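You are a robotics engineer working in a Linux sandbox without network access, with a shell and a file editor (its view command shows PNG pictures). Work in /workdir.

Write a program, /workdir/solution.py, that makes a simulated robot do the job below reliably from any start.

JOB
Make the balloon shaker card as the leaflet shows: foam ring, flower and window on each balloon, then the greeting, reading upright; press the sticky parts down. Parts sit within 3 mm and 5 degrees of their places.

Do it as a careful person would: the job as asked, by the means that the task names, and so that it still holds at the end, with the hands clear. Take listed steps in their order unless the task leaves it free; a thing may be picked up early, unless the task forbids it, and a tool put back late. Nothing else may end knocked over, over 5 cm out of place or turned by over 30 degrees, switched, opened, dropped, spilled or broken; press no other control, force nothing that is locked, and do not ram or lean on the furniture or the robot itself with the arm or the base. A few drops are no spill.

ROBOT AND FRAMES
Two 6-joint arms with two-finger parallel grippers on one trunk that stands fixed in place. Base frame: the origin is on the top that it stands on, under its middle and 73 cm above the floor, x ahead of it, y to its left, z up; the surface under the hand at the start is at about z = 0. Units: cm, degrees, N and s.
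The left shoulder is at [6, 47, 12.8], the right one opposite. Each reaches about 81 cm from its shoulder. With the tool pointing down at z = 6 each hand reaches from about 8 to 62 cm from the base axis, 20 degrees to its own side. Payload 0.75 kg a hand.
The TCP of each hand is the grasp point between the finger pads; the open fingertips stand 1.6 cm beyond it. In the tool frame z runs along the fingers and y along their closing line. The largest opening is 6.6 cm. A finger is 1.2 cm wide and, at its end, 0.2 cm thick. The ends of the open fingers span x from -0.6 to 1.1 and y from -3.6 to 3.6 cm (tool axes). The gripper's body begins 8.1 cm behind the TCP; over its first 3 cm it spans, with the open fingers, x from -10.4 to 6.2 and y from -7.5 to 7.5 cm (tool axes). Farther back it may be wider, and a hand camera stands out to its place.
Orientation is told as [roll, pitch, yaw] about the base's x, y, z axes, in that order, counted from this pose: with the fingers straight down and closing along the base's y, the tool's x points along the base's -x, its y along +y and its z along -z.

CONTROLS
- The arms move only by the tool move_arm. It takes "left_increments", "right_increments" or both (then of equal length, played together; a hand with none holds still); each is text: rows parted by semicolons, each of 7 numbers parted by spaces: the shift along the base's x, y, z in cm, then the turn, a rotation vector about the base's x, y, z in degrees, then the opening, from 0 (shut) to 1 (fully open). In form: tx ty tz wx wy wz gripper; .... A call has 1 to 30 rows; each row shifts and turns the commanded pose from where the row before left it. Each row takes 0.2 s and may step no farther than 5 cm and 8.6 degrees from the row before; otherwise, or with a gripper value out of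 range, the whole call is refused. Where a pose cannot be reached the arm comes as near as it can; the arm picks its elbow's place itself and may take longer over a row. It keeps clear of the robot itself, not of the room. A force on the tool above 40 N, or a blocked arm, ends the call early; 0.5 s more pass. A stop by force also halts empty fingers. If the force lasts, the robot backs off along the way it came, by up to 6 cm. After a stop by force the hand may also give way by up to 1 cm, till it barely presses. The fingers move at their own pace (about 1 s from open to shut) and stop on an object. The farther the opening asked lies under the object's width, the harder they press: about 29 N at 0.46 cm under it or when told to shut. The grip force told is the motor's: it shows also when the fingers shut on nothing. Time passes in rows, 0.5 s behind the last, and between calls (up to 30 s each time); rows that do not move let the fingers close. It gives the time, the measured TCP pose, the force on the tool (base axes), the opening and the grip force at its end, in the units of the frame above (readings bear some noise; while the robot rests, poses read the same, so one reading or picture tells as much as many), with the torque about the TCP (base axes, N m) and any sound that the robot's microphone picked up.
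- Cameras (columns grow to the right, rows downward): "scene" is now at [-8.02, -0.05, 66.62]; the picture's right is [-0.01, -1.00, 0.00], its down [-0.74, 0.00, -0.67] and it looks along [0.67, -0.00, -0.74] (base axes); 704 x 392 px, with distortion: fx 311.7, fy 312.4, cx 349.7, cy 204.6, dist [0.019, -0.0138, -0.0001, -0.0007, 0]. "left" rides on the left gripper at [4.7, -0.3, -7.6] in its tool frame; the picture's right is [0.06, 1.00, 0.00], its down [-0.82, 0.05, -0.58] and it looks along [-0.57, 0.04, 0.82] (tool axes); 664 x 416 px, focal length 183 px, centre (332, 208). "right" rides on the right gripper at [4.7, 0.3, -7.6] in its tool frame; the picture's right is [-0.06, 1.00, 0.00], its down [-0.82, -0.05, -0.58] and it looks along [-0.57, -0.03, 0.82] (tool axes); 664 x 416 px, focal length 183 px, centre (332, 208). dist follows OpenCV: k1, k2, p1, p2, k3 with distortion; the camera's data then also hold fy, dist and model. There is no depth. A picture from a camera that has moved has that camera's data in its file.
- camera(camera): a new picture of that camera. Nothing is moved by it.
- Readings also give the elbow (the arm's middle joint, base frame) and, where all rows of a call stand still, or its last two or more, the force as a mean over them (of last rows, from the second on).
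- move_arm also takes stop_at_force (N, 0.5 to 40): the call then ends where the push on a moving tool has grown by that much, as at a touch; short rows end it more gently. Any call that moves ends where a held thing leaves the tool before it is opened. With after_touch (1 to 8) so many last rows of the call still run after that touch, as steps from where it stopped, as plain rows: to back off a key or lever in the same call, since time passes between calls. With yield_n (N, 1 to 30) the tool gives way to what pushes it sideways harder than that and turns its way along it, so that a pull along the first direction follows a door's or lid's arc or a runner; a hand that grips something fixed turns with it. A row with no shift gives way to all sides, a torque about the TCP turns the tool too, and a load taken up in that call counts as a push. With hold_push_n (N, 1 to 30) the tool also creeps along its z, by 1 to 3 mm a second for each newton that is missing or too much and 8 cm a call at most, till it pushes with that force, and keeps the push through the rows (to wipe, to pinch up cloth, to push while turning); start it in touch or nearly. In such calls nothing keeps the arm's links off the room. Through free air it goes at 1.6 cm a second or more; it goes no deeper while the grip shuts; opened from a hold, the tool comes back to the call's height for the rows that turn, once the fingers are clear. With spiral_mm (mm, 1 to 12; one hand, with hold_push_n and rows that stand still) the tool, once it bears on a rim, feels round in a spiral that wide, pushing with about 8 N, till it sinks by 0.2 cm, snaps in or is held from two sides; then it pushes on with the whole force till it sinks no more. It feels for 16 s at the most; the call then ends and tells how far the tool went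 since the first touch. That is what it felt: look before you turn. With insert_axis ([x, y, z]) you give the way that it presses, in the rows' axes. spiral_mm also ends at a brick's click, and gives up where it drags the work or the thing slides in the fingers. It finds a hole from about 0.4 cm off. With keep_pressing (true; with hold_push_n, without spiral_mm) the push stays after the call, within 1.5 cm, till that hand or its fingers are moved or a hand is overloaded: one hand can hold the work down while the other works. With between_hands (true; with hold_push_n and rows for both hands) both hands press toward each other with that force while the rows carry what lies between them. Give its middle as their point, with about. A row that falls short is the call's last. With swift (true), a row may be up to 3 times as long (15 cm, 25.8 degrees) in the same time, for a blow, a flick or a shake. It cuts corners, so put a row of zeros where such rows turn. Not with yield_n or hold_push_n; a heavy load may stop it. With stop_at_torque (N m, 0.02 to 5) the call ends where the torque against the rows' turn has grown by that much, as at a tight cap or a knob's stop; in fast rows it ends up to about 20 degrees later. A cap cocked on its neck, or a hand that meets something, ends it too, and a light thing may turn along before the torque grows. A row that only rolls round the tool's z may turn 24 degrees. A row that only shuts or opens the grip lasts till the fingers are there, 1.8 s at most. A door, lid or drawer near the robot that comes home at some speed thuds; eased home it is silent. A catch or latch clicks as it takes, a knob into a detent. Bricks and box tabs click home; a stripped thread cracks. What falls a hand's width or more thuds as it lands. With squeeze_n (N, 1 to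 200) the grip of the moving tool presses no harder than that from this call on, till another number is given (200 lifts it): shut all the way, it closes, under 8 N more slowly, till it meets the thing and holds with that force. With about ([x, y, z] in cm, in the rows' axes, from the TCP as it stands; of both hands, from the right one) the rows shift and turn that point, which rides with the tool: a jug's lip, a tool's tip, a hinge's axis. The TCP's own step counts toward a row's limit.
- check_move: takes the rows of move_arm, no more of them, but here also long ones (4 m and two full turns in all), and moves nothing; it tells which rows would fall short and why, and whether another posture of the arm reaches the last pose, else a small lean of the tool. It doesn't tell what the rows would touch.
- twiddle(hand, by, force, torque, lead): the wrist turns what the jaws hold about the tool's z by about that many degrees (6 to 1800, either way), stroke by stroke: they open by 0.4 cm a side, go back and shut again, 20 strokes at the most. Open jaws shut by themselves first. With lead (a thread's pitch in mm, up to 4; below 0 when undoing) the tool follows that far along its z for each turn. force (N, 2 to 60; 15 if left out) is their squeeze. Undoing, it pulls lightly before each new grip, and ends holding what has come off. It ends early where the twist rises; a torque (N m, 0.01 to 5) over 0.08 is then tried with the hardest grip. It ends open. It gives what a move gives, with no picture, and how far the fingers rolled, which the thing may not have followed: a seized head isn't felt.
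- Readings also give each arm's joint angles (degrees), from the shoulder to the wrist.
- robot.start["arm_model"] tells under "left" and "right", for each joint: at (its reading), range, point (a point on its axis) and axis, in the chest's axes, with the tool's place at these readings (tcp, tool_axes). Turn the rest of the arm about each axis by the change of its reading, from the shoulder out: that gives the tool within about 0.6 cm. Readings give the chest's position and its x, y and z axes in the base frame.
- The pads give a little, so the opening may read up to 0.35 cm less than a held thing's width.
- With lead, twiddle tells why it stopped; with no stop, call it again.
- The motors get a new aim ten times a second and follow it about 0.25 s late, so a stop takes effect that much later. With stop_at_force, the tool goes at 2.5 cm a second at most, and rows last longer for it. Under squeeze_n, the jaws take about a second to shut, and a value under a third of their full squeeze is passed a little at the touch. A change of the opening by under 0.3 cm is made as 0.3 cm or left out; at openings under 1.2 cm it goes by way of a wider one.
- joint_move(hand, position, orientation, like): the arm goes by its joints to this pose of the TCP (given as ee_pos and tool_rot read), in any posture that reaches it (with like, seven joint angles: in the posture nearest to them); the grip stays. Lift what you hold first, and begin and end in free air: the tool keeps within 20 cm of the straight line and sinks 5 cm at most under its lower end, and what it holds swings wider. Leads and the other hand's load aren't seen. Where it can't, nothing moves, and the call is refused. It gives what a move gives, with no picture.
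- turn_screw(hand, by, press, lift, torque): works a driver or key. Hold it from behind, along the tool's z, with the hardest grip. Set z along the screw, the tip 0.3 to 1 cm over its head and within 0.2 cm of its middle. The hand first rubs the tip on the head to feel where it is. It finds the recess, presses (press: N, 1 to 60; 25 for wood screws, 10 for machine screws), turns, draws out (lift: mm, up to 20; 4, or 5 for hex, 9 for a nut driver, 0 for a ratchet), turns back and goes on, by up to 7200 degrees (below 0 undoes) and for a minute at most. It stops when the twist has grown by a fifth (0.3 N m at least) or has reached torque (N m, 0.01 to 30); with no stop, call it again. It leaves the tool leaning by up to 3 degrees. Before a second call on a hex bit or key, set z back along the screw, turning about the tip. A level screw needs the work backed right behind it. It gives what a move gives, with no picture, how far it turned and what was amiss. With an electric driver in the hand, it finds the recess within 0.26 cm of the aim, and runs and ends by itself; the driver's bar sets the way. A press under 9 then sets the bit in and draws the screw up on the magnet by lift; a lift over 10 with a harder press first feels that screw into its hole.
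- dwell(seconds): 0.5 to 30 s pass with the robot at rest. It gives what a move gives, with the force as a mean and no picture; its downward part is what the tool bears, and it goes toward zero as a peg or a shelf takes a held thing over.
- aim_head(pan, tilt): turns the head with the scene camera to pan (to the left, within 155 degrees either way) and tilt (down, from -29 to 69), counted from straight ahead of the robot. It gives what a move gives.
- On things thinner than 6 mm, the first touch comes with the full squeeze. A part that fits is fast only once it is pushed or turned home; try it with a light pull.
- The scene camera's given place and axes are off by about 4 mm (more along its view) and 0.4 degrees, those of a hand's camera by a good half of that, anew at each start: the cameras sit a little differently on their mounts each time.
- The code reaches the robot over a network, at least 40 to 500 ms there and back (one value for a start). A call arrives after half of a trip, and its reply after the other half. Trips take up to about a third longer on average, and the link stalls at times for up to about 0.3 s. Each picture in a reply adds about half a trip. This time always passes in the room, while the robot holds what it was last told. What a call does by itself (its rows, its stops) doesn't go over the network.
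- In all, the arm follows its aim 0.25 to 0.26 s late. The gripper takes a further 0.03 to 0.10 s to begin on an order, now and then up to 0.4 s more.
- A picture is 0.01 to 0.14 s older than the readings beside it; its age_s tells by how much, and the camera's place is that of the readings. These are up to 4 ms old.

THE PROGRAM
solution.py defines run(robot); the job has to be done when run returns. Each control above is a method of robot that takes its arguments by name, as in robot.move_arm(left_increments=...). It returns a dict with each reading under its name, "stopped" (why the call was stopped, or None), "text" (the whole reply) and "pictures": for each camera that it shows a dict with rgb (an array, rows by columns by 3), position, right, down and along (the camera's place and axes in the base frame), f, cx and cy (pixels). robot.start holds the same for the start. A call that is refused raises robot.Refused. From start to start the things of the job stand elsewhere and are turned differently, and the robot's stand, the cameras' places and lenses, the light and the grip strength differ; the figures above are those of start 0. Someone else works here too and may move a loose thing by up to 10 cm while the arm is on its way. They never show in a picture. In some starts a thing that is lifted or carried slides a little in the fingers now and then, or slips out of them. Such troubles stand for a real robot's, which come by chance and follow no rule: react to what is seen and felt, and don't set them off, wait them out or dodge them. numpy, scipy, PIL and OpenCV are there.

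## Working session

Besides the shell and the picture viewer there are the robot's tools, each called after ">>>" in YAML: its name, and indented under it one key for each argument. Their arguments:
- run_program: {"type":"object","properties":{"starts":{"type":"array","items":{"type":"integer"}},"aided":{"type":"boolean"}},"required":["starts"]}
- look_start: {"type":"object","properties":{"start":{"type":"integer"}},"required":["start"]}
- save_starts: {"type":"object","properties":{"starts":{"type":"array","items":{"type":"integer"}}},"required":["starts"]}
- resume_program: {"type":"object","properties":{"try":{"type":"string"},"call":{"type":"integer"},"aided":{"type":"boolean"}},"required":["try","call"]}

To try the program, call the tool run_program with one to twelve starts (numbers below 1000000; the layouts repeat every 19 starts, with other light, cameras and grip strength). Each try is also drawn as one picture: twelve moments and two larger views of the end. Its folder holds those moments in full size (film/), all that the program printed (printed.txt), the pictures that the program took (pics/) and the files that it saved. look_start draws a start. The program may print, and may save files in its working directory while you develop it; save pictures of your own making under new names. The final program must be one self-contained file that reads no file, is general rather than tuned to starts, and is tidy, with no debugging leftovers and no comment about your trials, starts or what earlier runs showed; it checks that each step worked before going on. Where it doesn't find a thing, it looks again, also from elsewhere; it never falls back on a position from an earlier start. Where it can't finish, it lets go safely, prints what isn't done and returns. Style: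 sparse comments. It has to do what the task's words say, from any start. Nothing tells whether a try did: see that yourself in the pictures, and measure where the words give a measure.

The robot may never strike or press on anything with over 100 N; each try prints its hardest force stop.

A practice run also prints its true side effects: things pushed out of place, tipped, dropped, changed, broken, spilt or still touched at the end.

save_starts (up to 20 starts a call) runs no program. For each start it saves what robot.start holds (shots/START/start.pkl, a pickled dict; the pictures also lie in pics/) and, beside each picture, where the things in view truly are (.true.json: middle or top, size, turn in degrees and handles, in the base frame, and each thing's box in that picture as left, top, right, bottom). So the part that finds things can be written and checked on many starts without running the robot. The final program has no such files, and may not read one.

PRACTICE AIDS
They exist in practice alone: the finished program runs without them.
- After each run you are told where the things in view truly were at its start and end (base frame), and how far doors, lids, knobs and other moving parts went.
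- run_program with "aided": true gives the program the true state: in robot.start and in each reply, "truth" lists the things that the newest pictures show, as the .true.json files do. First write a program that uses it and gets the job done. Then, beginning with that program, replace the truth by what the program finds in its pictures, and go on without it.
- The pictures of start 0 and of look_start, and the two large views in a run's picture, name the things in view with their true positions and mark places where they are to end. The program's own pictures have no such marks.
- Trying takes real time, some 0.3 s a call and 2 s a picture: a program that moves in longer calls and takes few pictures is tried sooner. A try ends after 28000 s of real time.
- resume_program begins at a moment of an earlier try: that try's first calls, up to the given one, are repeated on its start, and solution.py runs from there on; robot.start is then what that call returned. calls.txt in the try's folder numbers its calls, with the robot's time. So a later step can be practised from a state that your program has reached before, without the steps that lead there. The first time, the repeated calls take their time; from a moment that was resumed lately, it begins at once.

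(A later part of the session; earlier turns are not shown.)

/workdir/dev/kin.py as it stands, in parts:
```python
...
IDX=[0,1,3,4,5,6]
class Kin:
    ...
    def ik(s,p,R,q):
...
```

```bash
cd /workdir/dev; cat > vis.py <<'EOF'
import cv2
import numpy as np
from scipy.ndimage import gaussian_filter1d
from scipy.spatial.transform import Rotation

# Lengths are in cm, angles in degrees. The board frame lies under the middle of the cutting mat.
MAT_Z, CARD_Z = 1.7, 1.8
MAT_HALF = np.array([12.0, 37.0])
CARD_HALF = np.array([6.35, 8.9])
GRID = 2.5
UP = np.array([0.0, 0.0, 1.0])


def turn(rotvec):
    return Rotation.from_rotvec(rotvec, degrees=True).as_matrix()


def rotvec(matrix):
    return Rotation.from_matrix(matrix).as_rotvec(degrees=True)


def pose(rot=np.eye(3), pos=(0, 0, 0)):
    out = np.eye(4)
    out[:3, :3], out[:3, 3] = rot, pos
    return out


def apply(frame, points):
    return np.asarray(points) @ frame[:3, :3].T + frame[:3, 3]


def nudge(frame, step):
    """Shifts a frame by step[:3] and turns it in place by step[3:]."""
    return pose(turn(step[3:]) @ frame[:3, :3], frame[:3, 3] + step[:3])


def gap(goal, frame):
    return np.r_[goal[:3, 3] - frame[:3, 3], rotvec(goal[:3, :3] @ frame[:3, :3].T)]


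def wrap(angle, period=360.0):
    return (angle + period / 2) % period - period / 2


# An outline is an array of point pairs: a point on an edge and one just ahead, counterclockwise.

def segment(a, b, step=0.5, trim=0.0):
    a, b = np.array(a, float), np.array(b, float)
    length = np.linalg.norm(b - a)
    count = max(2, round((length - 2 * trim) / step))
    along = trim + (np.arange(count) + 0.5) / count * (length - 2 * trim)
    return a + (along[:, None] + [0, 0.01])[..., None] * (b - a) / length


def rectangle(half, z=0.0, step=0.5, trim=0.0):
    c = [(half[0] * i, half[1] * j, z) for i, j in ((1, -1), (1, 1), (-1, 1), (-1, -1), (1, -1))]
    return np.concatenate([segment(a, b, step, trim) for a, b in zip(c, c[1:])])


def circle(radius, centre=(0, 0, 0), count=72):
    angle = np.linspace(0, 2 * np.pi, count, endpoint=False)[:, None] + [0, 0.005]
    return np.stack([np.cos(angle), np.sin(angle), 0 * angle], -1) * radius + centre


def grid_lines():
    x, y = MAT_HALF - 1
    xs = np.r_[-x, np.arange(-(x // GRID), x // GRID + 1) * GRID, x]
    ys = np.r_[-y, np.arange(-(y // GRID), y // GRID + 1) * GRID, y]
    return np.concatenate([segment((v, -y, MAT_Z), (v, y, MAT_Z), 0.62) for v in xs] +
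                          [segment((-x, v, MAT_Z), (x, v, MAT_Z), 0.62) for v in ys])


class View:
    """A picture, with its camera's pose in the board frame."""

    def __init__(self, picture, camera):
        self.rgb = np.asarray(picture["rgb"], np.float32)
        self.focal = np.array([picture["f"], picture.get("fy", picture["f"])])
        self.centre = np.array([picture["cx"], picture["cy"]]) - 0.5
        self.dist = picture.get("dist")
        self.camera = camera
        self.free = np.ones(self.rgb.shape[:2], np.uint8)

    def project(self, points, camera=None):
        camera = self.camera if camera is None else camera
        local = (points - camera[:3, 3]) @ camera[:3, :3]
        xy = local[..., :2] / np.maximum(local[..., 2:], 0.05)
        if self.dist is not None:
            r2 = np.minimum((xy ** 2).sum(-1, keepdims=True), 3.0)
            xy = xy * (1 + self.dist[0] * r2 + self.dist[1] * r2 ** 2)
        return xy * self.focal + self.centre

    def sample(self, uv, image=None):
        uv = np.clip(uv, -9, 9999).astype(np.float32)
        return cv2.remap(self.rgb if image is None else image, uv, None, cv2.INTER_LINEAR)

    def sees(self, uv):
        return self.sample(uv.reshape(-1, 1, 2), self.free).reshape(uv.shape[:-1]) > 0

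    def hide(self, points, margin=3):
        outline = np.clip(self.project(points), -5000, 5000).astype(np.int32)
        cv2.fillPoly(self.free, [outline], 0)
        cv2.polylines(self.free, [outline], True, 0, 2 * margin)

    def seek(self, uv, reach, respond):
        """Looks across each point of a projected outline for the peak of respond(colour profile)."""
        tangent = uv[:, 1] - uv[:, 0]
        tangent /= np.linalg.norm(tangent, axis=1, keepdims=True) + 1e-9
        normal = tangent[:, ::-1] * [-1, 1]
        offsets = np.arange(-2 * reach - 8, 2 * reach + 9) / 2
        across = uv[:, :1] + offsets[:, None] * normal[:, None]
        profile = sum(self.sample(across + k * tangent[:, None]) for k in (-1, 0, 1)) / 3
        free = cv2.erode(self.sample(across, self.free), np.ones((1, 7), np.uint8))
        response = (respond(profile) * free)[:, 7:-7]
        best = response[:, 1:-1].argmax(1) + 1
        a, b, c = (response[np.arange(len(uv)), best + k] for k in (-1, 0, 1))
        peak = (b >= a) & (b >= c) & (a > 0) & (c > 0)
        offset = offsets[7:-7][best] + 0.25 * (a - c) / np.minimum(a - 2 * b + c, -1e-6) * peak
        return normal, offset, np.clip(b, 0, 1) * peak


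def slope(signal, sigma=1.5):
    return gaussian_filter1d(signal, sigma, axis=1, order=1) * sigma * 2.5


def ridge(signal):
    middle = gaussian_filter1d(signal, 1.3, axis=1)
    left, right = np.roll(middle, 5, 1), np.roll(middle, -5, 1)
    return middle - (left + right) / 2 - np.abs(left - right) * 0.3


def soft(response, half):
    response = np.maximum(response, 0)
    return response / (response + half)


def mat_rim(profile):
    return soft(-slope(np.log((profile[..., 2] + 10) / (profile[..., 0] + 10)), 2.0) - 0.15, 0.4)


def bright_rim(profile):
    grey = profile.mean(-1)
    return soft(-slope(grey) / (gaussian_filter1d(grey, 4, axis=1) + 10) - 0.1, 0.4)


def dark_rim(profile):
    grey = profile.mean(-1)
    return soft(slope(grey) / (gaussian_filter1d(grey, 4, axis=1) + 10) - 0.1, 0.4)


def light_line(profile):
    grey = profile.mean(-1)
    return soft(ridge(grey) / (gaussian_filter1d(grey, 6, axis=1) + 10) - 0.015, 0.06)


def dark_line(profile):
    grey = profile.mean(-1)
    return soft(ridge(-grey) / (gaussian_filter1d(grey, 6, axis=1) + 10) - 0.015, 0.06)


def align(view, features, place, prior, reaches):
    """Fits a small motion so that outlines fall on their edges in the picture.

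    place(points, step) projects points under the motion; prior is its expected size. Returns the motion
    and, for each outline, the number of its points in view and the number that found their edge.
    """
    step = np.zeros(len(prior))
    stiffness = np.diag(1 / np.square(prior))
    counts = np.zeros((len(features), 2))
    for reach in reaches:
        rows = []
        for index, (outline, respond) in enumerate(features):
            uv = place(outline, step)
            keep = view.sees(uv[:, 0])
            counts[index] = keep.sum(), 0
            if not keep.any():
                continue
            normal, offset, weight = view.seek(uv[keep], reach, respond)
            moved = [place(outline[keep, 0], step + 0.01 * e) - uv[keep, 0] for e in np.eye(len(step))]
            jacobian = (np.array(moved) * normal).sum(-1).T / 0.01
            rows.append(np.column_stack([jacobian, offset, weight, np.full(len(offset), index)]))
        if not rows:
            break
        rows = np.concatenate(rows)
        jacobian, (offset, weight, owner) = rows[:, :-3], rows[:, -3:].T
        change = np.zeros(len(step))
        for scale in np.geomspace(reach / 2, max(reach / 8, 0.35), 8):
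            miss = offset - jacobian @ change
            w = weight / (1 + (miss / scale) ** 2) ** 2 / scale ** 2 / 4
            change = np.linalg.solve(jacobian.T @ (jacobian * w[:, None]) + stiffness,
                                     jacobian.T @ (w * offset) - stiffness @ step)
        step += change
        found = (np.abs(offset - jacobian @ change) < 0.7) & (weight > 0.15)
        counts[:, 1] = np.bincount(owner[found].astype(int), minlength=len(features))
    return step, counts
EOF
cat > trk.py <<'EOF'
from vis import *
import pickle,time
from kin import *
np.set_printoptions(precision=2,suppress=True,linewidth=200)
TIP=pose(pos=(0.25,0,1.6))
def campose(p): return pose(np.array([p['right'],p['down'],p['along']]).T,p['position'])
def mount(h):
    s=1 if h=='left' else -1
    r=np.array([0.06*s,0.998,0]);a=np.array([-0.574,0.0345*s,0.818]);r/=np.linalg.norm(r);a-=r*(a@r);a/=np.linalg.norm(a)
    return np.linalg.inv(TIP)@pose(np.array([r,np.cross(a,r),a]).T,[4.7,-0.3*s,-7.5])
def finger_edges(w):
    out=[]
    e=np.concatenate([segment((1.04,1.36,-2.69),(.49,.168,0),.2,.3),segment((.49,0,0),(-.49,0,0),.07,.15),segment((-.49,0,0),(-1.45,.268,-2.69),.2,.3)])+[0,w/2,0]
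    return np.concatenate([e[:,::-1],e*[1,-1,1]])
def calib(pic,h,w,m=None):
    m=mount(h) if m is None else m
    v=View(pic,m)
    st,c=align(v,[(finger_edges(w),dark_rim)],lambda P,s:v.project(P,nudge(m,s)),[.3,.3,.3,.25,.25,.25],[12,8,4,2,2])
    return nudge(m,st),st,c
def hide_fingers(v,m,w):
    tip=v.camera@np.linalg.inv(m)
    for s in(1,-1):
        P=np.array([(.49,0,0),(1.3,1.94,-4),(1.3,30,-4),(-9,30,-7),(-9,0,-7),(-2.6,.3,-6),(-.49,0,0)])+[0,w/2,0]
        v.hide(apply(tip,P*[1,s,1]))
G=grid_lines();CC=np.array([-2.8,0,0])
G=G[(np.abs(G[:,0,:2]-CC[:2])>CARD_HALF+0.6).any(1)]
RIM=rectangle(MAT_HALF,MAT_Z,0.6);CARD=rectangle(CARD_HALF,CARD_Z,.3,.3)+CC
def near(v,o,d): return o[np.linalg.norm(o[:,0]-v.camera[:3,3],axis=1)<d]
def track(v):
    c0=v.camera
    st,c1=align(v,[(near(v,RIM,60),mat_rim),(CARD,bright_rim)],lambda P,s:v.project(P,nudge(c0,s)),[.8,.8,.8,3,3,3],[30,20,10,5,3])
    c0=v.camera=nudge(c0,st)
    st2,c2=align(v,[(near(v,G,2.2*(c0[2,3]-MAT_Z)),light_line),(near(v,RIM,40),mat_rim),(CARD,bright_rim)],lambda P,s:v.project(P,nudge(c0,s)),[.8,.8,.8,3,3,3],[4,2,2])
    v.camera=nudge(c0,st2)
    return st2,c2
if __name__=='__main__':
  out=[]
  for st in (1,4,17):
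    m,log,scene,by=pickle.load(open(f'../runs/006_start{st}/log.pkl','rb'))
    B=pose(pos=(32,by,0))
    for h in('left','right'):
        L=[l for l in log if l['h']==h];K=Kin(m[h])
        M,s,c=calib(L[5]['pic'],h,L[5]['r'][h+'_gripper_width']);print(st,h,'mount',s,c.ravel(),'sil',calib(L[0]['pic'],h,6.59)[1],calib(L[6]['pic'],h,6.59)[1])
        for l in L[5:]:
            t0=time.time()
            rd=np.linalg.inv(B)@campose(l['pic'])@np.linalg.inv(mount(h))
            v=View(l['pic'],rd@M);hide_fingers(v,M,l['r'][h+'_gripper_width'])
            s2,c=track(v)
            tip=v.camera@np.linalg.inv(M)
            q=np.array(l['r'][h+'_joint angles'])[IDX]
            T=B@tip@np.linalg.inv(TIP);T0=B@rd@np.linalg.inv(TIP)
            dq=K.ik(T[:3,3],T[:3,:3],q)-K.ik(T0[:3,3],T0[:3,:3],q)
            if st!=17: print(l['p'],l['rpy'][2],gap(tip,rd),'dq',dq,c.ravel().astype(int),'%.2f'%(time.time()-t0))
            out.append((st,h,v))
  pickle.dump(out,open('views.pkl','wb'))
EOF
python3 trk.py | sed 's/  */ /g'
```

```text
1 left mount [0. 0. 0. 0. 0. 0.] [66. 0.] sil [0. 0. 0. 0. 0. 0.] [0. 0. 0. 0. 0. 0.]
[30. 12.5 16. ] -90 [ 0.32 0.12 0.18 1.74 -1.55 -0.52] dq [ 0.72 0.49 -1.04 -2.27 1.06 0.51] [1192 521 83 80 186 181] 0.06
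[33.5 15.5 9.6] -90 [ 0.3 0.06 0.19 1.83 -1.18 -0.9 ] dq [ 0.73 0.57 -1.2 -2.21 1.22 0.55] [704 403 78 42 147 142] 0.04
[33.5 31. 8.6] -90 [ 0.23 0.12 0.18 1.88 -0.54 -1.18] dq [ 0.9 0.41 -0.87 -2.11 0.94 0.69] [537 295 74 64 120 113] 0.03
[25.5 31. 7.6] -90 [ 0.33 0.17 0.18 1.8 -0.59 -1.2 ] dq [ 0.77 0.56 -0.94 -2.03 1.04 0.6 ] [562 329 101 98 134 129] 0.03
[25.5 23. 7.6] -90 [ 0.41 0.12 0.17 1.65 -0.91 -1.19] dq [ 0.52 0.59 -1.05 -2.01 1.15 0.32] [557 367 76 55 171 160] 0.03
[25.5 15.5 7.6] 0 [ 0.53 0.36 0.24 2.07 -0.89 -1.08] dq [ 0.1 0.58 -1.28 -2.05 2. -0.09] [666 362 114 106 68 62] 0.03
[31. 5.8 8.6] 0 [ 0.45 0.33 0.2 2.07 -1.19 -0.72] dq [ 0.28 0.65 -1.44 -2.17 1.94 0.1 ] [608 329 33 25 99 98] 0.03
[31. 5.8 6.6] -90 [ 0.34 0.03 0.2 1.66 -1.48 -0.8 ] dq [ 0.59 0.65 -1.48 -2.22 1.47 0.46] [419 248 63 24 144 138] 0.03
[32. 0.5 6.6] -90 [ 0.29 0.05 0.21 1.7 -1.67 -0.5 ] dq [ 0.64 0.76 -1.77 -2.32 1.64 0.52] [287 182 36 19 85 80] 0.02
[31. -4.8 6.6] -90 [ 0.31 0.04 0.2 1.36 -1.62 -0.16] dq [ 0.48 1.41 -3.1 -2.05 2.18 0.25] [394 232 64 34 83 82] 0.02
[25. 0.5 6.6] -90 [ 0.39 0.03 0.16 1.35 -1.75 -0.71] dq [ 0.5 0.61 -1.38 -2.21 1.34 0.42] [196 116 25 18 74 71] 0.02
[31. 0.5 9.6] -45.0 [ 0.44 0.17 0.18 1.74 -1.63 -0.51] dq [ 0.42 0.81 -1.78 -2.27 1.72 0.15] [338 227 57 27 111 109] 0.03
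1 right mount [0. 0. 0. 0. 0. 0.] [66. 0.] sil [0. 0. 0. 0. 0. 0.] [0. 0. 0. 0. 0. 0.]
[ 30. -11.5 16. ] 90 [-0.18 0.6 -0.23 1.65 -1.24 1.57] dq [ 0.72 -0.67 1.39 -0.08 -2.77 -0.89] [1072 483 81 78 194 192] 0.05
[ 33.5 -14.5 9.6] 90 [-0.07 0.57 -0.18 1.52 -1.29 1.51] dq [ 0.56 -0.52 1.16 0.03 -2.61 -1. ] [627 373 75 51 146 145] 0.03
[ 33.5 -30. 8.6] 90 [ 0.09 0.4 -0.2 1.17 -1.69 1.45] dq [ 0.47 -0.66 1.2 0.14 -2.57 -1.1 ] [521 357 75 55 121 115] 0.03
[ 25.5 -30. 7.6] 90 [ 0.02 0.5 -0.22 1.37 -1.34 1.38] dq [ 0.69 -0.44 0.92 0.21 -2.37 -0.84] [551 390 101 83 138 124] 0.03
[ 25.5 -22. 7.6] 90 [-0.06 0.59 -0.2 1.53 -1.08 1.42] dq [ 0.68 -0.27 0.76 0.17 -2.34 -0.87] [528 341 73 58 163 157] 0.03
[ 25.5 -14.5 7.6] 0 [-0.14 0.54 -0.2 1.59 -0.67 1.46] dq [ 0.47 -0.24 0.79 0.27 -2.27 -1.1 ] [645 380 106 92 89 79] 0.03
[31. -4.8 8.6] 0 [-0.12 0.52 -0.18 1.6 -0.62 1.56] dq [ 0.3 -0.38 1.01 0.3 -2.33 -1.32] [562 306 26 26 154 141] 0.03
[31. -4.8 6.6] 90 [-0.14 0.61 -0.18 1.65 -0.97 1.5 ] dq [ 0.5 -0.4 1.03 0.03 -2.53 -1.05] [337 239 60 21 141 134] 0.03
[32. 0.5 6.6] 90 [-0.16 0.61 -0.17 1.6 -1.09 1.48] dq [ 0.54 -0.6 1.42 -0.17 -2.73 -0.96] [254 160 34 18 81 79] 0.03
[31. 5.8 6.6] 90 [-0.21 0.66 -0.2 1.56 -0.94 1.53] dq [ 0.53 -0.93 2.17 -0.18 -3.04 -1.04] [335 162 64 33 78 78] 0.03
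[25. 0.5 6.6] 90 [-0.23 0.65 -0.25 1.94 -0.78 1.52] dq [ 0.53 -0.42 1.19 -0.01 -2.84 -1.03] [154 113 19 6 71 66] 0.02
[31. 0.5 9.6] 45.0 [-0.17 0.55 -0.21 1.78 -0.78 1.66] dq [ 0.37 -0.76 1.77 0.16 -2.93 -1.33] [305 207 49 13 110 108] 0.03
4 left mount [0. 0. 0. 0. 0. 0.] [66. 0.] sil [0. 0. 0. 0. 0. 0.] [0. 0. 0. 0. 0. 0.]
[30. 7.5 16. ] -90 [ 0.43 0.44 0.15 1.47 -0.78 2.04] dq [-0.1 0.34 -0.8 -1.39 1.27 2.05] [1207 488 86 82 187 179] 0.05
[33.5 10.5 9.6] -90 [ 0.41 0.41 0.18 1.49 -0.54 1.79] dq [-0.12 0.38 -0.93 -1.36 1.38 2.04] [715 389 75 49 140 136] 0.04
[33.5 26. 8.6] -90 [0.39 0.45 0.21 1.54 0.15 1.47] dq [-0.31 0.58 -1.17 -1.2 1.59 1.73] [526 284 72 71 108 104] 0.03
[25.5 26. 7.6] -90 [0.45 0.53 0.18 1.44 0.06 1.46] dq [-0.69 0.42 -0.84 -1.07 1.47 1.34] [544 305 93 78 194 180] 0.03
[25.5 18. 7.6] -90 [ 0.52 0.5 0.14 1.42 -0.25 1.54] dq [-0.58 0.34 -0.73 -1.12 1.4 1.49] [579 381 73 54 186 177] 0.03
[25.5 10.5 7.6] 0 [ 0.23 0.48 0.15 1.48 -0.71 1.64] dq [ 0.1 -0.02 -0.27 -1.46 1.3 2.31] [645 343 113 111 72 68] 0.03
[31. 0.8 8.6] 0 [ 0.22 0.48 0.13 1.47 -0.91 1.95] dq [ 0.16 -0.02 -0.2 -1.53 1.13 2.35] [644 336 33 28 115 112] 0.03
[31. 0.8 6.6] -90 [ 0.47 0.42 0.15 1.42 -0.75 1.91] dq [-0.14 0.36 -0.93 -1.33 1.43 2.02] [420 253 52 32 142 136] 0.03
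[32. -4.5 6.6] -90 [ 0.45 0.41 0.15 1.44 -0.88 2.21] dq [-0.08 0.85 -1.91 -1.4 1.91 2.09] [289 179 36 19 93 86] 0.03
[31. -9.8 6.6] -90 [ 0.38 0.57 0.05 1.48 -0.83 2.47] dq [-0.09 0.32 -0.72 -1.38 1.33 2.14] [351 219 36 19 97 95] 0.03
[25. -4.5 6.6] -90 [ 0.57 0.42 0.15 1.38 -0.67 1.82] dq [-0.33 0.39 -0.94 -1.1 1.54 1.78] [234 152 24 8 91 80] 0.02
[31. -4.5 9.6] -45.0 [ 0.34 0.51 0.13 1.36 -0.8 2.07] dq [-0.04 0.02 -0.28 -1.36 1.06 2.11] [391 265 58 29 110 109] 0.03
4 right mount [0. 0. 0. 0. 0. 0.] [66. 0.] sil [0. 0. 0. 0. 0. 0.] [-0.09 -0.03 -0.03 0. -0.01 0.01]
[ 30. -16.5 16. ] 90 [ 0.46 -0.57 0.14 -2.4 -1.63 2.96] dq [ 0.54 0.23 -0.53 -2.86 1.14 -1.9 ] [1173 534 85 82 186 183] 0.04
[ 33.5 -19.5 9.6] 90 [ 0.36 -0.46 0.08 -2.55 -1.2 3.54] dq [ 0.65 0.43 -0.72 -2.86 1.23 -1.86] [677 410 80 48 153 149] 0.04
[ 33.5 -35. 8.6] 90 [ 0.28 -0.55 0.01 -2.87 -0.1 3.94] dq [ 0.86 0.75 -0.8 -3.13 1.12 -1.56] [511 330 71 53 125 119] 0.03
[ 25.5 -35. 7.6] 90 [ 0.42 -0.6 0.06 -2.66 -0.09 4. ] dq [ 0.5 0.98 -0.95 -2.81 1.26 -2.04] [534 357 103 83 121 115] 0.03
[ 25.5 -27. 7.6] 90 [ 0.49 -0.46 0.07 -2.42 -0.86 3.99] dq [ 0.47 0.7 -0.87 -2.71 1.29 -2.14] [549 356 78 66 162 152] 0.03
[ 25.5 -19.5 7.6] 0 [ 0.2 -0.4 0.09 -2.05 -1.13 3.89] dq [ 0.69 0.2 -0.43 -2.39 1.22 -2.05] [662 396 111 86 63 52] 0.03
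[31. -9.8 8.6] 0 [ 0.11 -0.36 0.11 -2.27 -1.42 3.37] dq [ 0.82 0.22 -0.54 -2.57 1.38 -1.74] [592 306 33 32 100 99] 0.03
[31. -9.8 6.6] 90 [ 0.35 -0.3 0.13 -2.23 -1.51 3.56] dq [ 0.65 0.47 -0.98 -2.71 1.5 -1.93] [406 253 54 26 142 133] 0.03
[32. -4.5 6.6] 90 [ 0.27 -0.31 0.16 -2.26 -1.92 3.17] dq [ 0.8 0.32 -0.83 -2.96 1.4 -1.56] [257 162 34 18 81 75] 0.03
[31. 0.8 6.6] 90 [ 0.26 -0.31 0.19 -2.21 -2.11 2.75] dq [ 0.8 0.43 -1.1 -2.95 1.62 -1.52] [391 195 64 33 82 79] 0.03
[25. -4.5 6.6] 90 [ 0.39 -0.27 0.16 -1.6 -1.98 3.53] dq [ 0.64 0.15 -0.52 -2.75 0.99 -1.86] [191 142 26 10 72 71] 0.02
[31. -4.5 9.6] 45.0 [ 0.19 -0.45 0.18 -2. -1.85 3.08] dq [ 0.71 -0.1 -0.15 -2.67 1.01 -1.82] [318 232 55 20 106 105] 0.02
17 left mount [0. 0. 0. 0. 0. 0.] [66. 0.] sil [0. 0. 0. 0. 0. 0.] [0. 0. 0. 0. 0. 0.]
17 right mount [-0.03 0.05 0.01 -0.01 -0. -0. ] [66. 1.] sil [-0.03 0.06 0.01 -0.01 -0. -0.01] [-0.01 0.08 0.02 -0.01 -0. -0.01]
```

```bash
cd /workdir/dev; sed -i 's/return np.concatenate(\[e\[:,::-1\],e\*\[1,-1,1\]\])/return np.concatenate([e,e[:,::-1]*[1,-1,1]])/' trk.py; python3 trk.py | sed 's/  */ /g' | grep mount; cat > mos.py <<'EOF'
from trk import *
V=pickle.load(open('views.pkl','rb'))
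def rect(v,c,half,z,s):
    X,Y=np.meshgrid(c[0]+half[0]-(np.arange(int(2*half[0]*s))+.5)/s,c[1]+half[1]-(np.arange(int(2*half[1]*s))+.5)/s,indexing='ij')
    P=np.stack([X,Y,X*0+z],-1);uv=v.project(P)
    d=np.linalg.norm(P-v.camera[:3,3],axis=-1)
    return v.sample(uv),v.sees(uv)*(v.camera[2,3]-z)**2/d**6
def mosaic(c,half,z,s,pw=2):
    A=W=0
    for st,h,v in V:
        im,w=rect(v,c,half,z,s);w=w**pw;A=A+im*w[...,None];W=W+w
    return A/W[...,None]
if __name__=='__main__':
    a=mosaic(CC,(7.5,10),CARD_Z,50)
    parts=[((1.5,15),3.1),((-6.5,-15),3.1),((-6.5,22.5),3.1),((1.5,-23.5),2.72),((1.5,23.5),2.72),((1.5,-15),2.72),((-6.5,30.5),2.9),((1.5,-30.5),2.9),((1.5,30.5),2.9)]
    b=[mosaic(c,(3.3,3.3),z,50) for c,z in parts]
    g=mosaic((-6.5,-26.2),(1.65,4.95),2.9,100)
    b=np.vstack([np.hstack(b[i:i+3]) for i in(0,3,6)]+[g[:,:990]])
    cv2.imwrite('/tmp/a.png',a[...,::-1].clip(0,255).astype('u1'));cv2.imwrite('/tmp/b.png',b[...,::-1].clip(0,255).astype('u1'))
    np.save('card.npy',a);np.save('parts.npy',b)
EOF
python3 mos.py
```

```text
1 left mount [-0.27 0.14 -0.11 -0.1 -0.05 0.15] [66. 66.] sil [-0.28 0.13 -0.08 -0.13 -0.06 0.13] [-0.28 0.14 -0.12 -0.08 -0.04 0.1 ]
1 right mount [-0.13 -0.04 0.26 0.04 -0.01 -0.03] [66. 66.] sil [-0.14 -0.05 0.26 0.05 -0.01 -0.03] [-0.14 -0.04 0.26 0.03 -0.01 -0.01]
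4 left mount [ 0.03 0.21 -0.1 0.07 -0.03 -0.15] [66. 66.] sil [ 0.03 0.2 -0.09 0.04 -0.02 -0.14] [ 0.05 0.22 -0.15 0.06 -0.01 -0.14]
4 right mount [ 0.04 -0.15 0.14 -0.01 -0.01 0.09] [66. 66.] sil [ 0.05 -0.16 0.14 -0.03 -0.01 0.11] [ 0.04 -0.15 0.13 -0.03 0.01 0.09]
17 left mount [-0.22 -0.12 -0.15 0.06 -0.03 -0.05] [66. 66.] sil [-0.23 -0.13 -0.12 0.03 -0.02 -0.05] [-0.19 -0.12 -0.21 0.09 -0.03 -0.08]
17 right mount [ 0.27 -0.11 0.04 -0.01 0.02 0.01] [66. 33.] sil [ 0.27 -0.12 0.04 -0.01 0.02 0.02] [ 0.26 -0.11 0.06 -0. 0.02 0.01]Traceback (most recent call last):
  File "/workdir/dev/mos.py", line 14, in <module>
    a=mosaic(CC,(7.5,10),CARD_Z,50)
  File "/workdir/dev/mos.py", line 11, in mosaic
    im,w=rect(v,c,half,z,s);w=w**pw;A=A+im*w[...,None];W=W+w
         ~~~~^^^^^^^^^^^^^^
  File "/workdir/dev/mos.py", line 7, in rect
    return v.sample(uv),v.sees(uv)*(v.camera[2,3]-z)**2/d**6
                        ~~~~~~^^^^
  File "/workdir/dev/vis.py", line 98, in sees
    return self.sample(uv.reshape(-1, 1, 2), self.free).reshape(uv.shape[:-1]) > 0
           ~~~~~~~~~~~^^^^^^^^^^^^^^^^^^^^^^^^^^^^^^^^^
  File "/workdir/dev/vis.py", line 95, in sample
    return cv2.remap(self.rgb if image is None else image, uv, None, cv2.INTER_LINEAR)
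           ~~~~~~~~~^^^^^^^^^^^^^^^^^^^^^^^^^^^^^^^^^^^^^^^^^^^^^^^^^^^^^^^^^^^^^^^^^^
cv2.error: OpenCV(4.12.0) /io/opencv/modules/imgproc/src/imgwarp.cpp:1713: error: (-215:Assertion failed) dst.cols < SHRT_MAX && dst.rows < SHRT_MAX && src.cols < SHRT_MAX && src.rows < SHRT_MAX in function 'remap'
```

View /tmp/a.png

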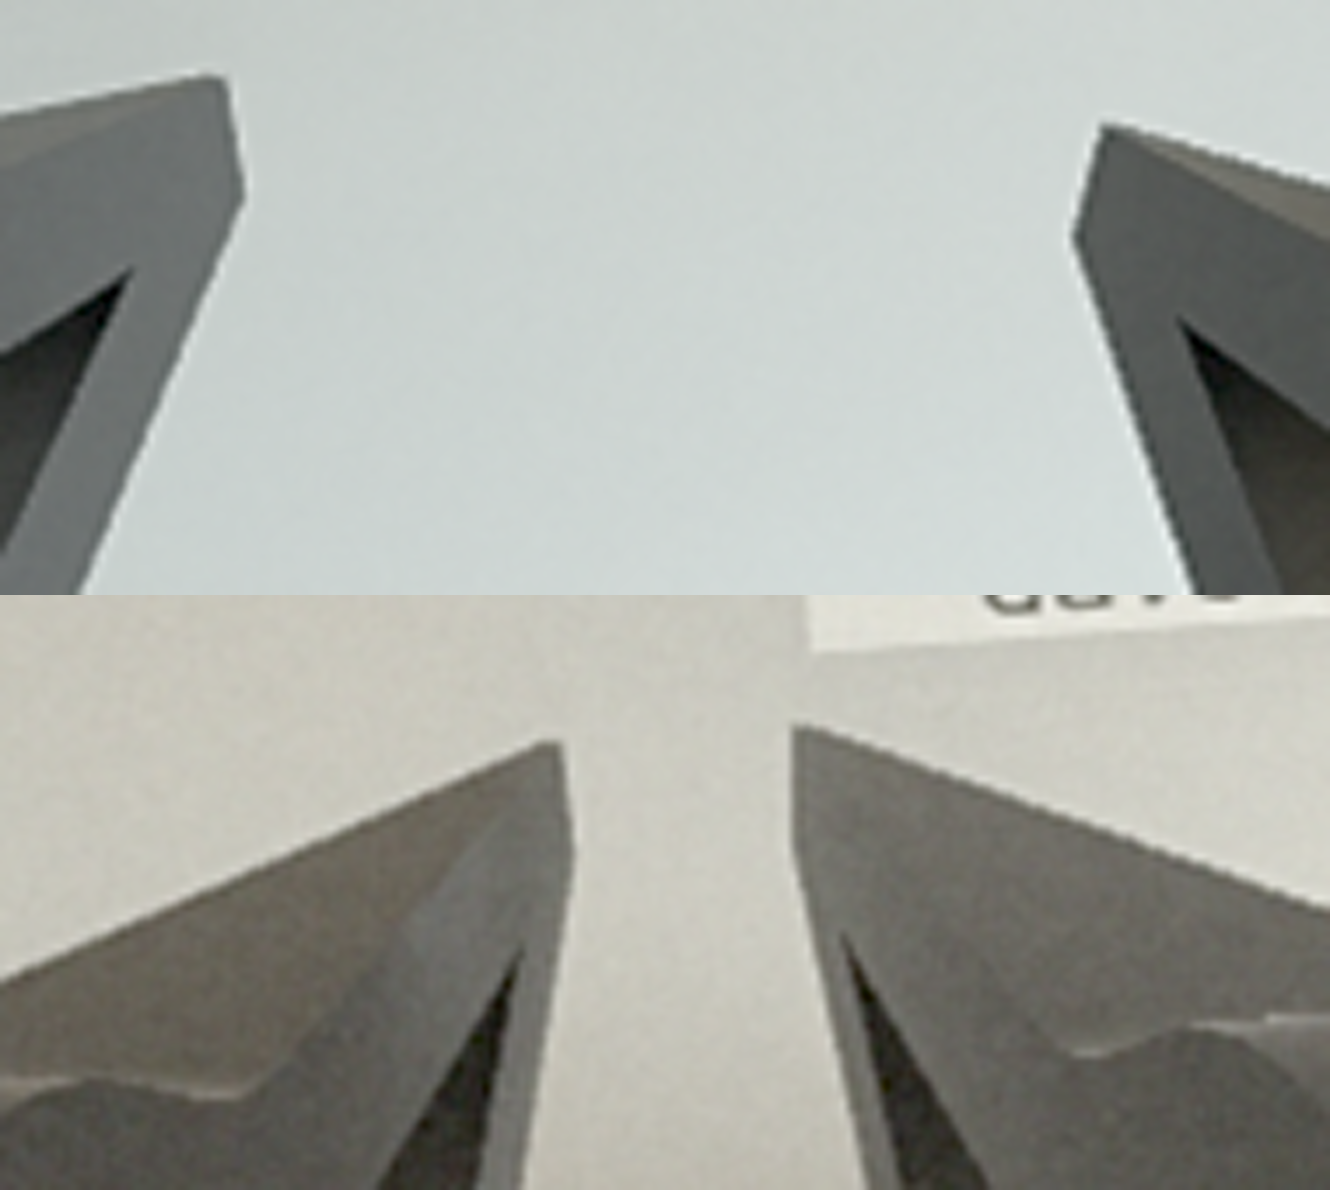

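View /tmp/b.png

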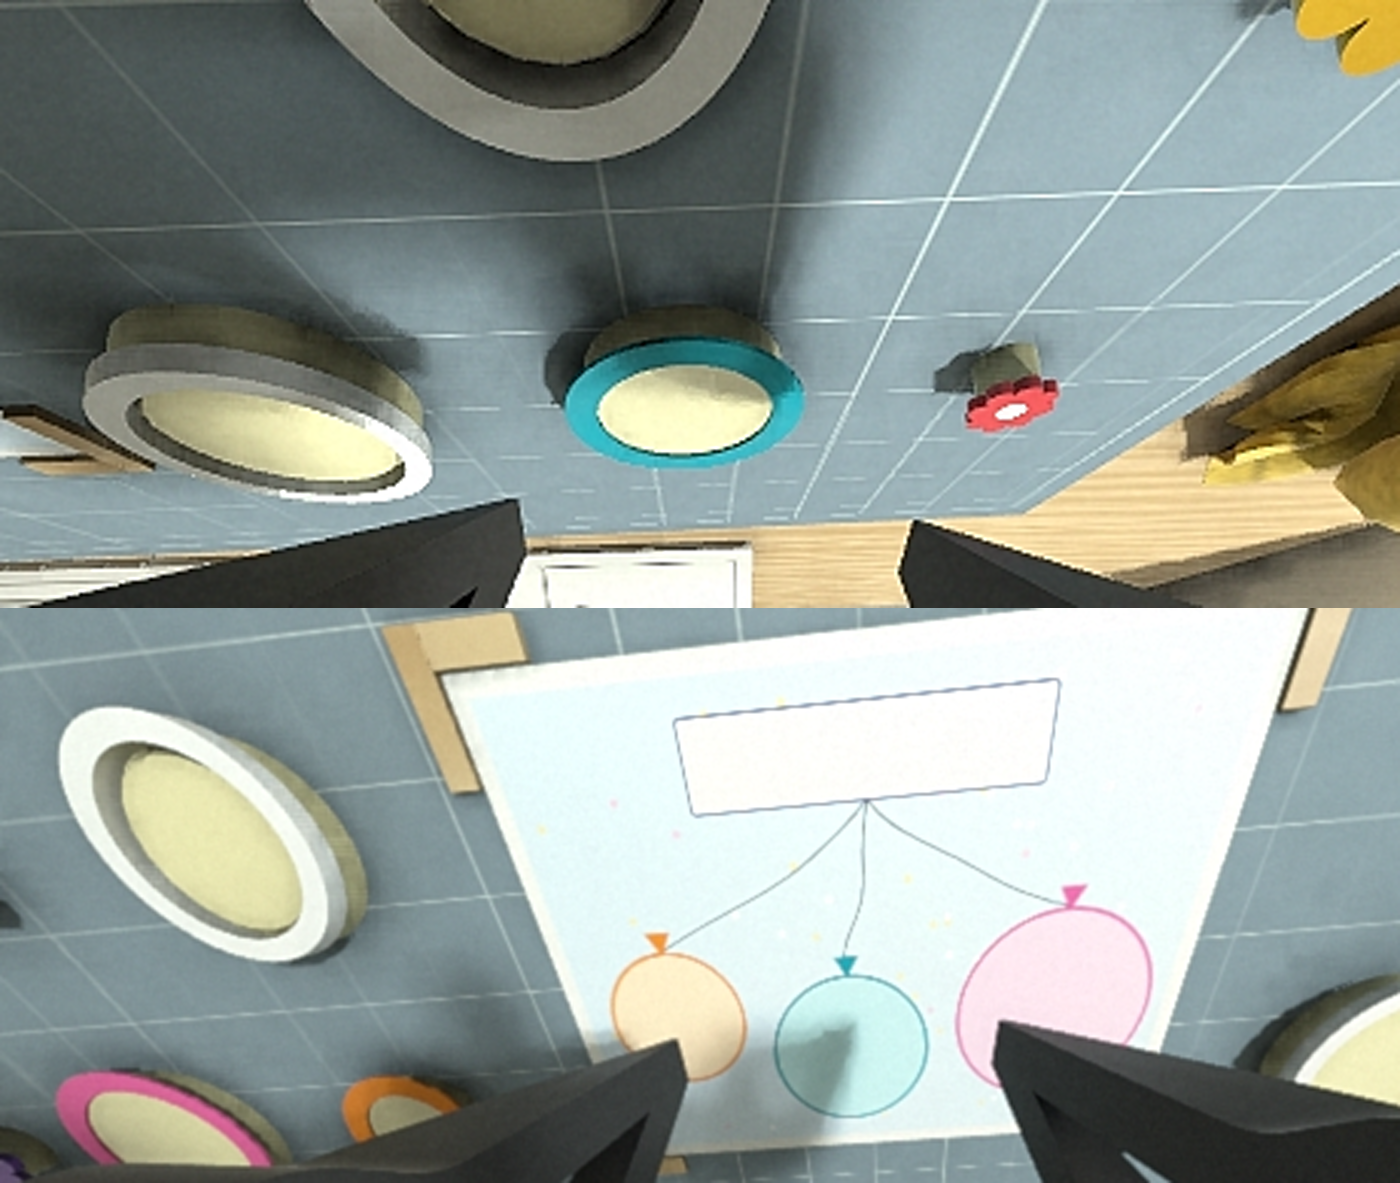

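```bash
cd /workdir/dev; python3 - <<'EOF'
s=open('vis.py').read()
s=s.replace("        return self.sample(uv.reshape(-1, 1, 2), self.free).reshape(uv.shape[:-1]) > 0","        return self.sample(np.atleast_3d(uv.T).T, self.free).reshape(uv.shape[:-1]) > 0")
s=s.replace("np.atleast_3d(uv.T).T","uv.reshape(len(uv), -1, 2)")
open('vis.py','w').write(s)
EOF
sed -i 's/\[12,8,4,2,2\]/[24,16,8,4,2,2]/' trk.py; python3 trk.py | sed 's/  */ /g' | grep mount | tail -2; python3 mos.py && python3 -c "
import cv2,numpy as np
a=cv2.imread('/tmp/a.png');b=cv2.imread('/tmp/b.png')
b=cv2.resize(b,None,fx=750/b.shape[0],fy=750/b.shape[0],interpolation=cv2.INTER_AREA)
cv2.imwrite('/tmp/c.png',np.hstack([a,b]))"
```

```text
17 left mount [-0.22 -0.12 -0.15 0.06 -0.03 -0.05] [66. 66.] sil [-0.23 -0.13 -0.12 0.03 -0.02 -0.05] [-0.19 -0.12 -0.21 0.09 -0.03 -0.08]
17 right mount [ 0.27 -0.11 0.04 -0.01 0.02 0.01] [66. 33.] sil [ 0.27 -0.12 0.04 -0.01 0.02 0.02] [ 0.26 -0.11 0.06 -0. 0.02 0.01]
```

```bash
cd /workdir/dev; python3 - <<'EOF'
from trk import *
m,log,scene,by=pickle.load(open(f'../runs/006_start17/log.pkl','rb'))
l=log[17+5];M,s,c=calib(l['pic'],'right',6.59)
v=View(l['pic'],M);im=cv2.resize(v.rgb[140:250,220:450,::-1],None,fx=6,fy=6,interpolation=cv2.INTER_CUBIC).clip(0,255).astype('u1')
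for MM,col in((M,(0,0,255)),(mount('right'),(0,255,0))):
  for u in v.project(finger_edges(6.59)[:,0],MM): cv2.circle(im,tuple(((u-[220,140]+.5)*6).astype(int)),2,col,-1)
cv2.imwrite('/tmp/b.png',im)
EOF
```

```text
(no output)
```

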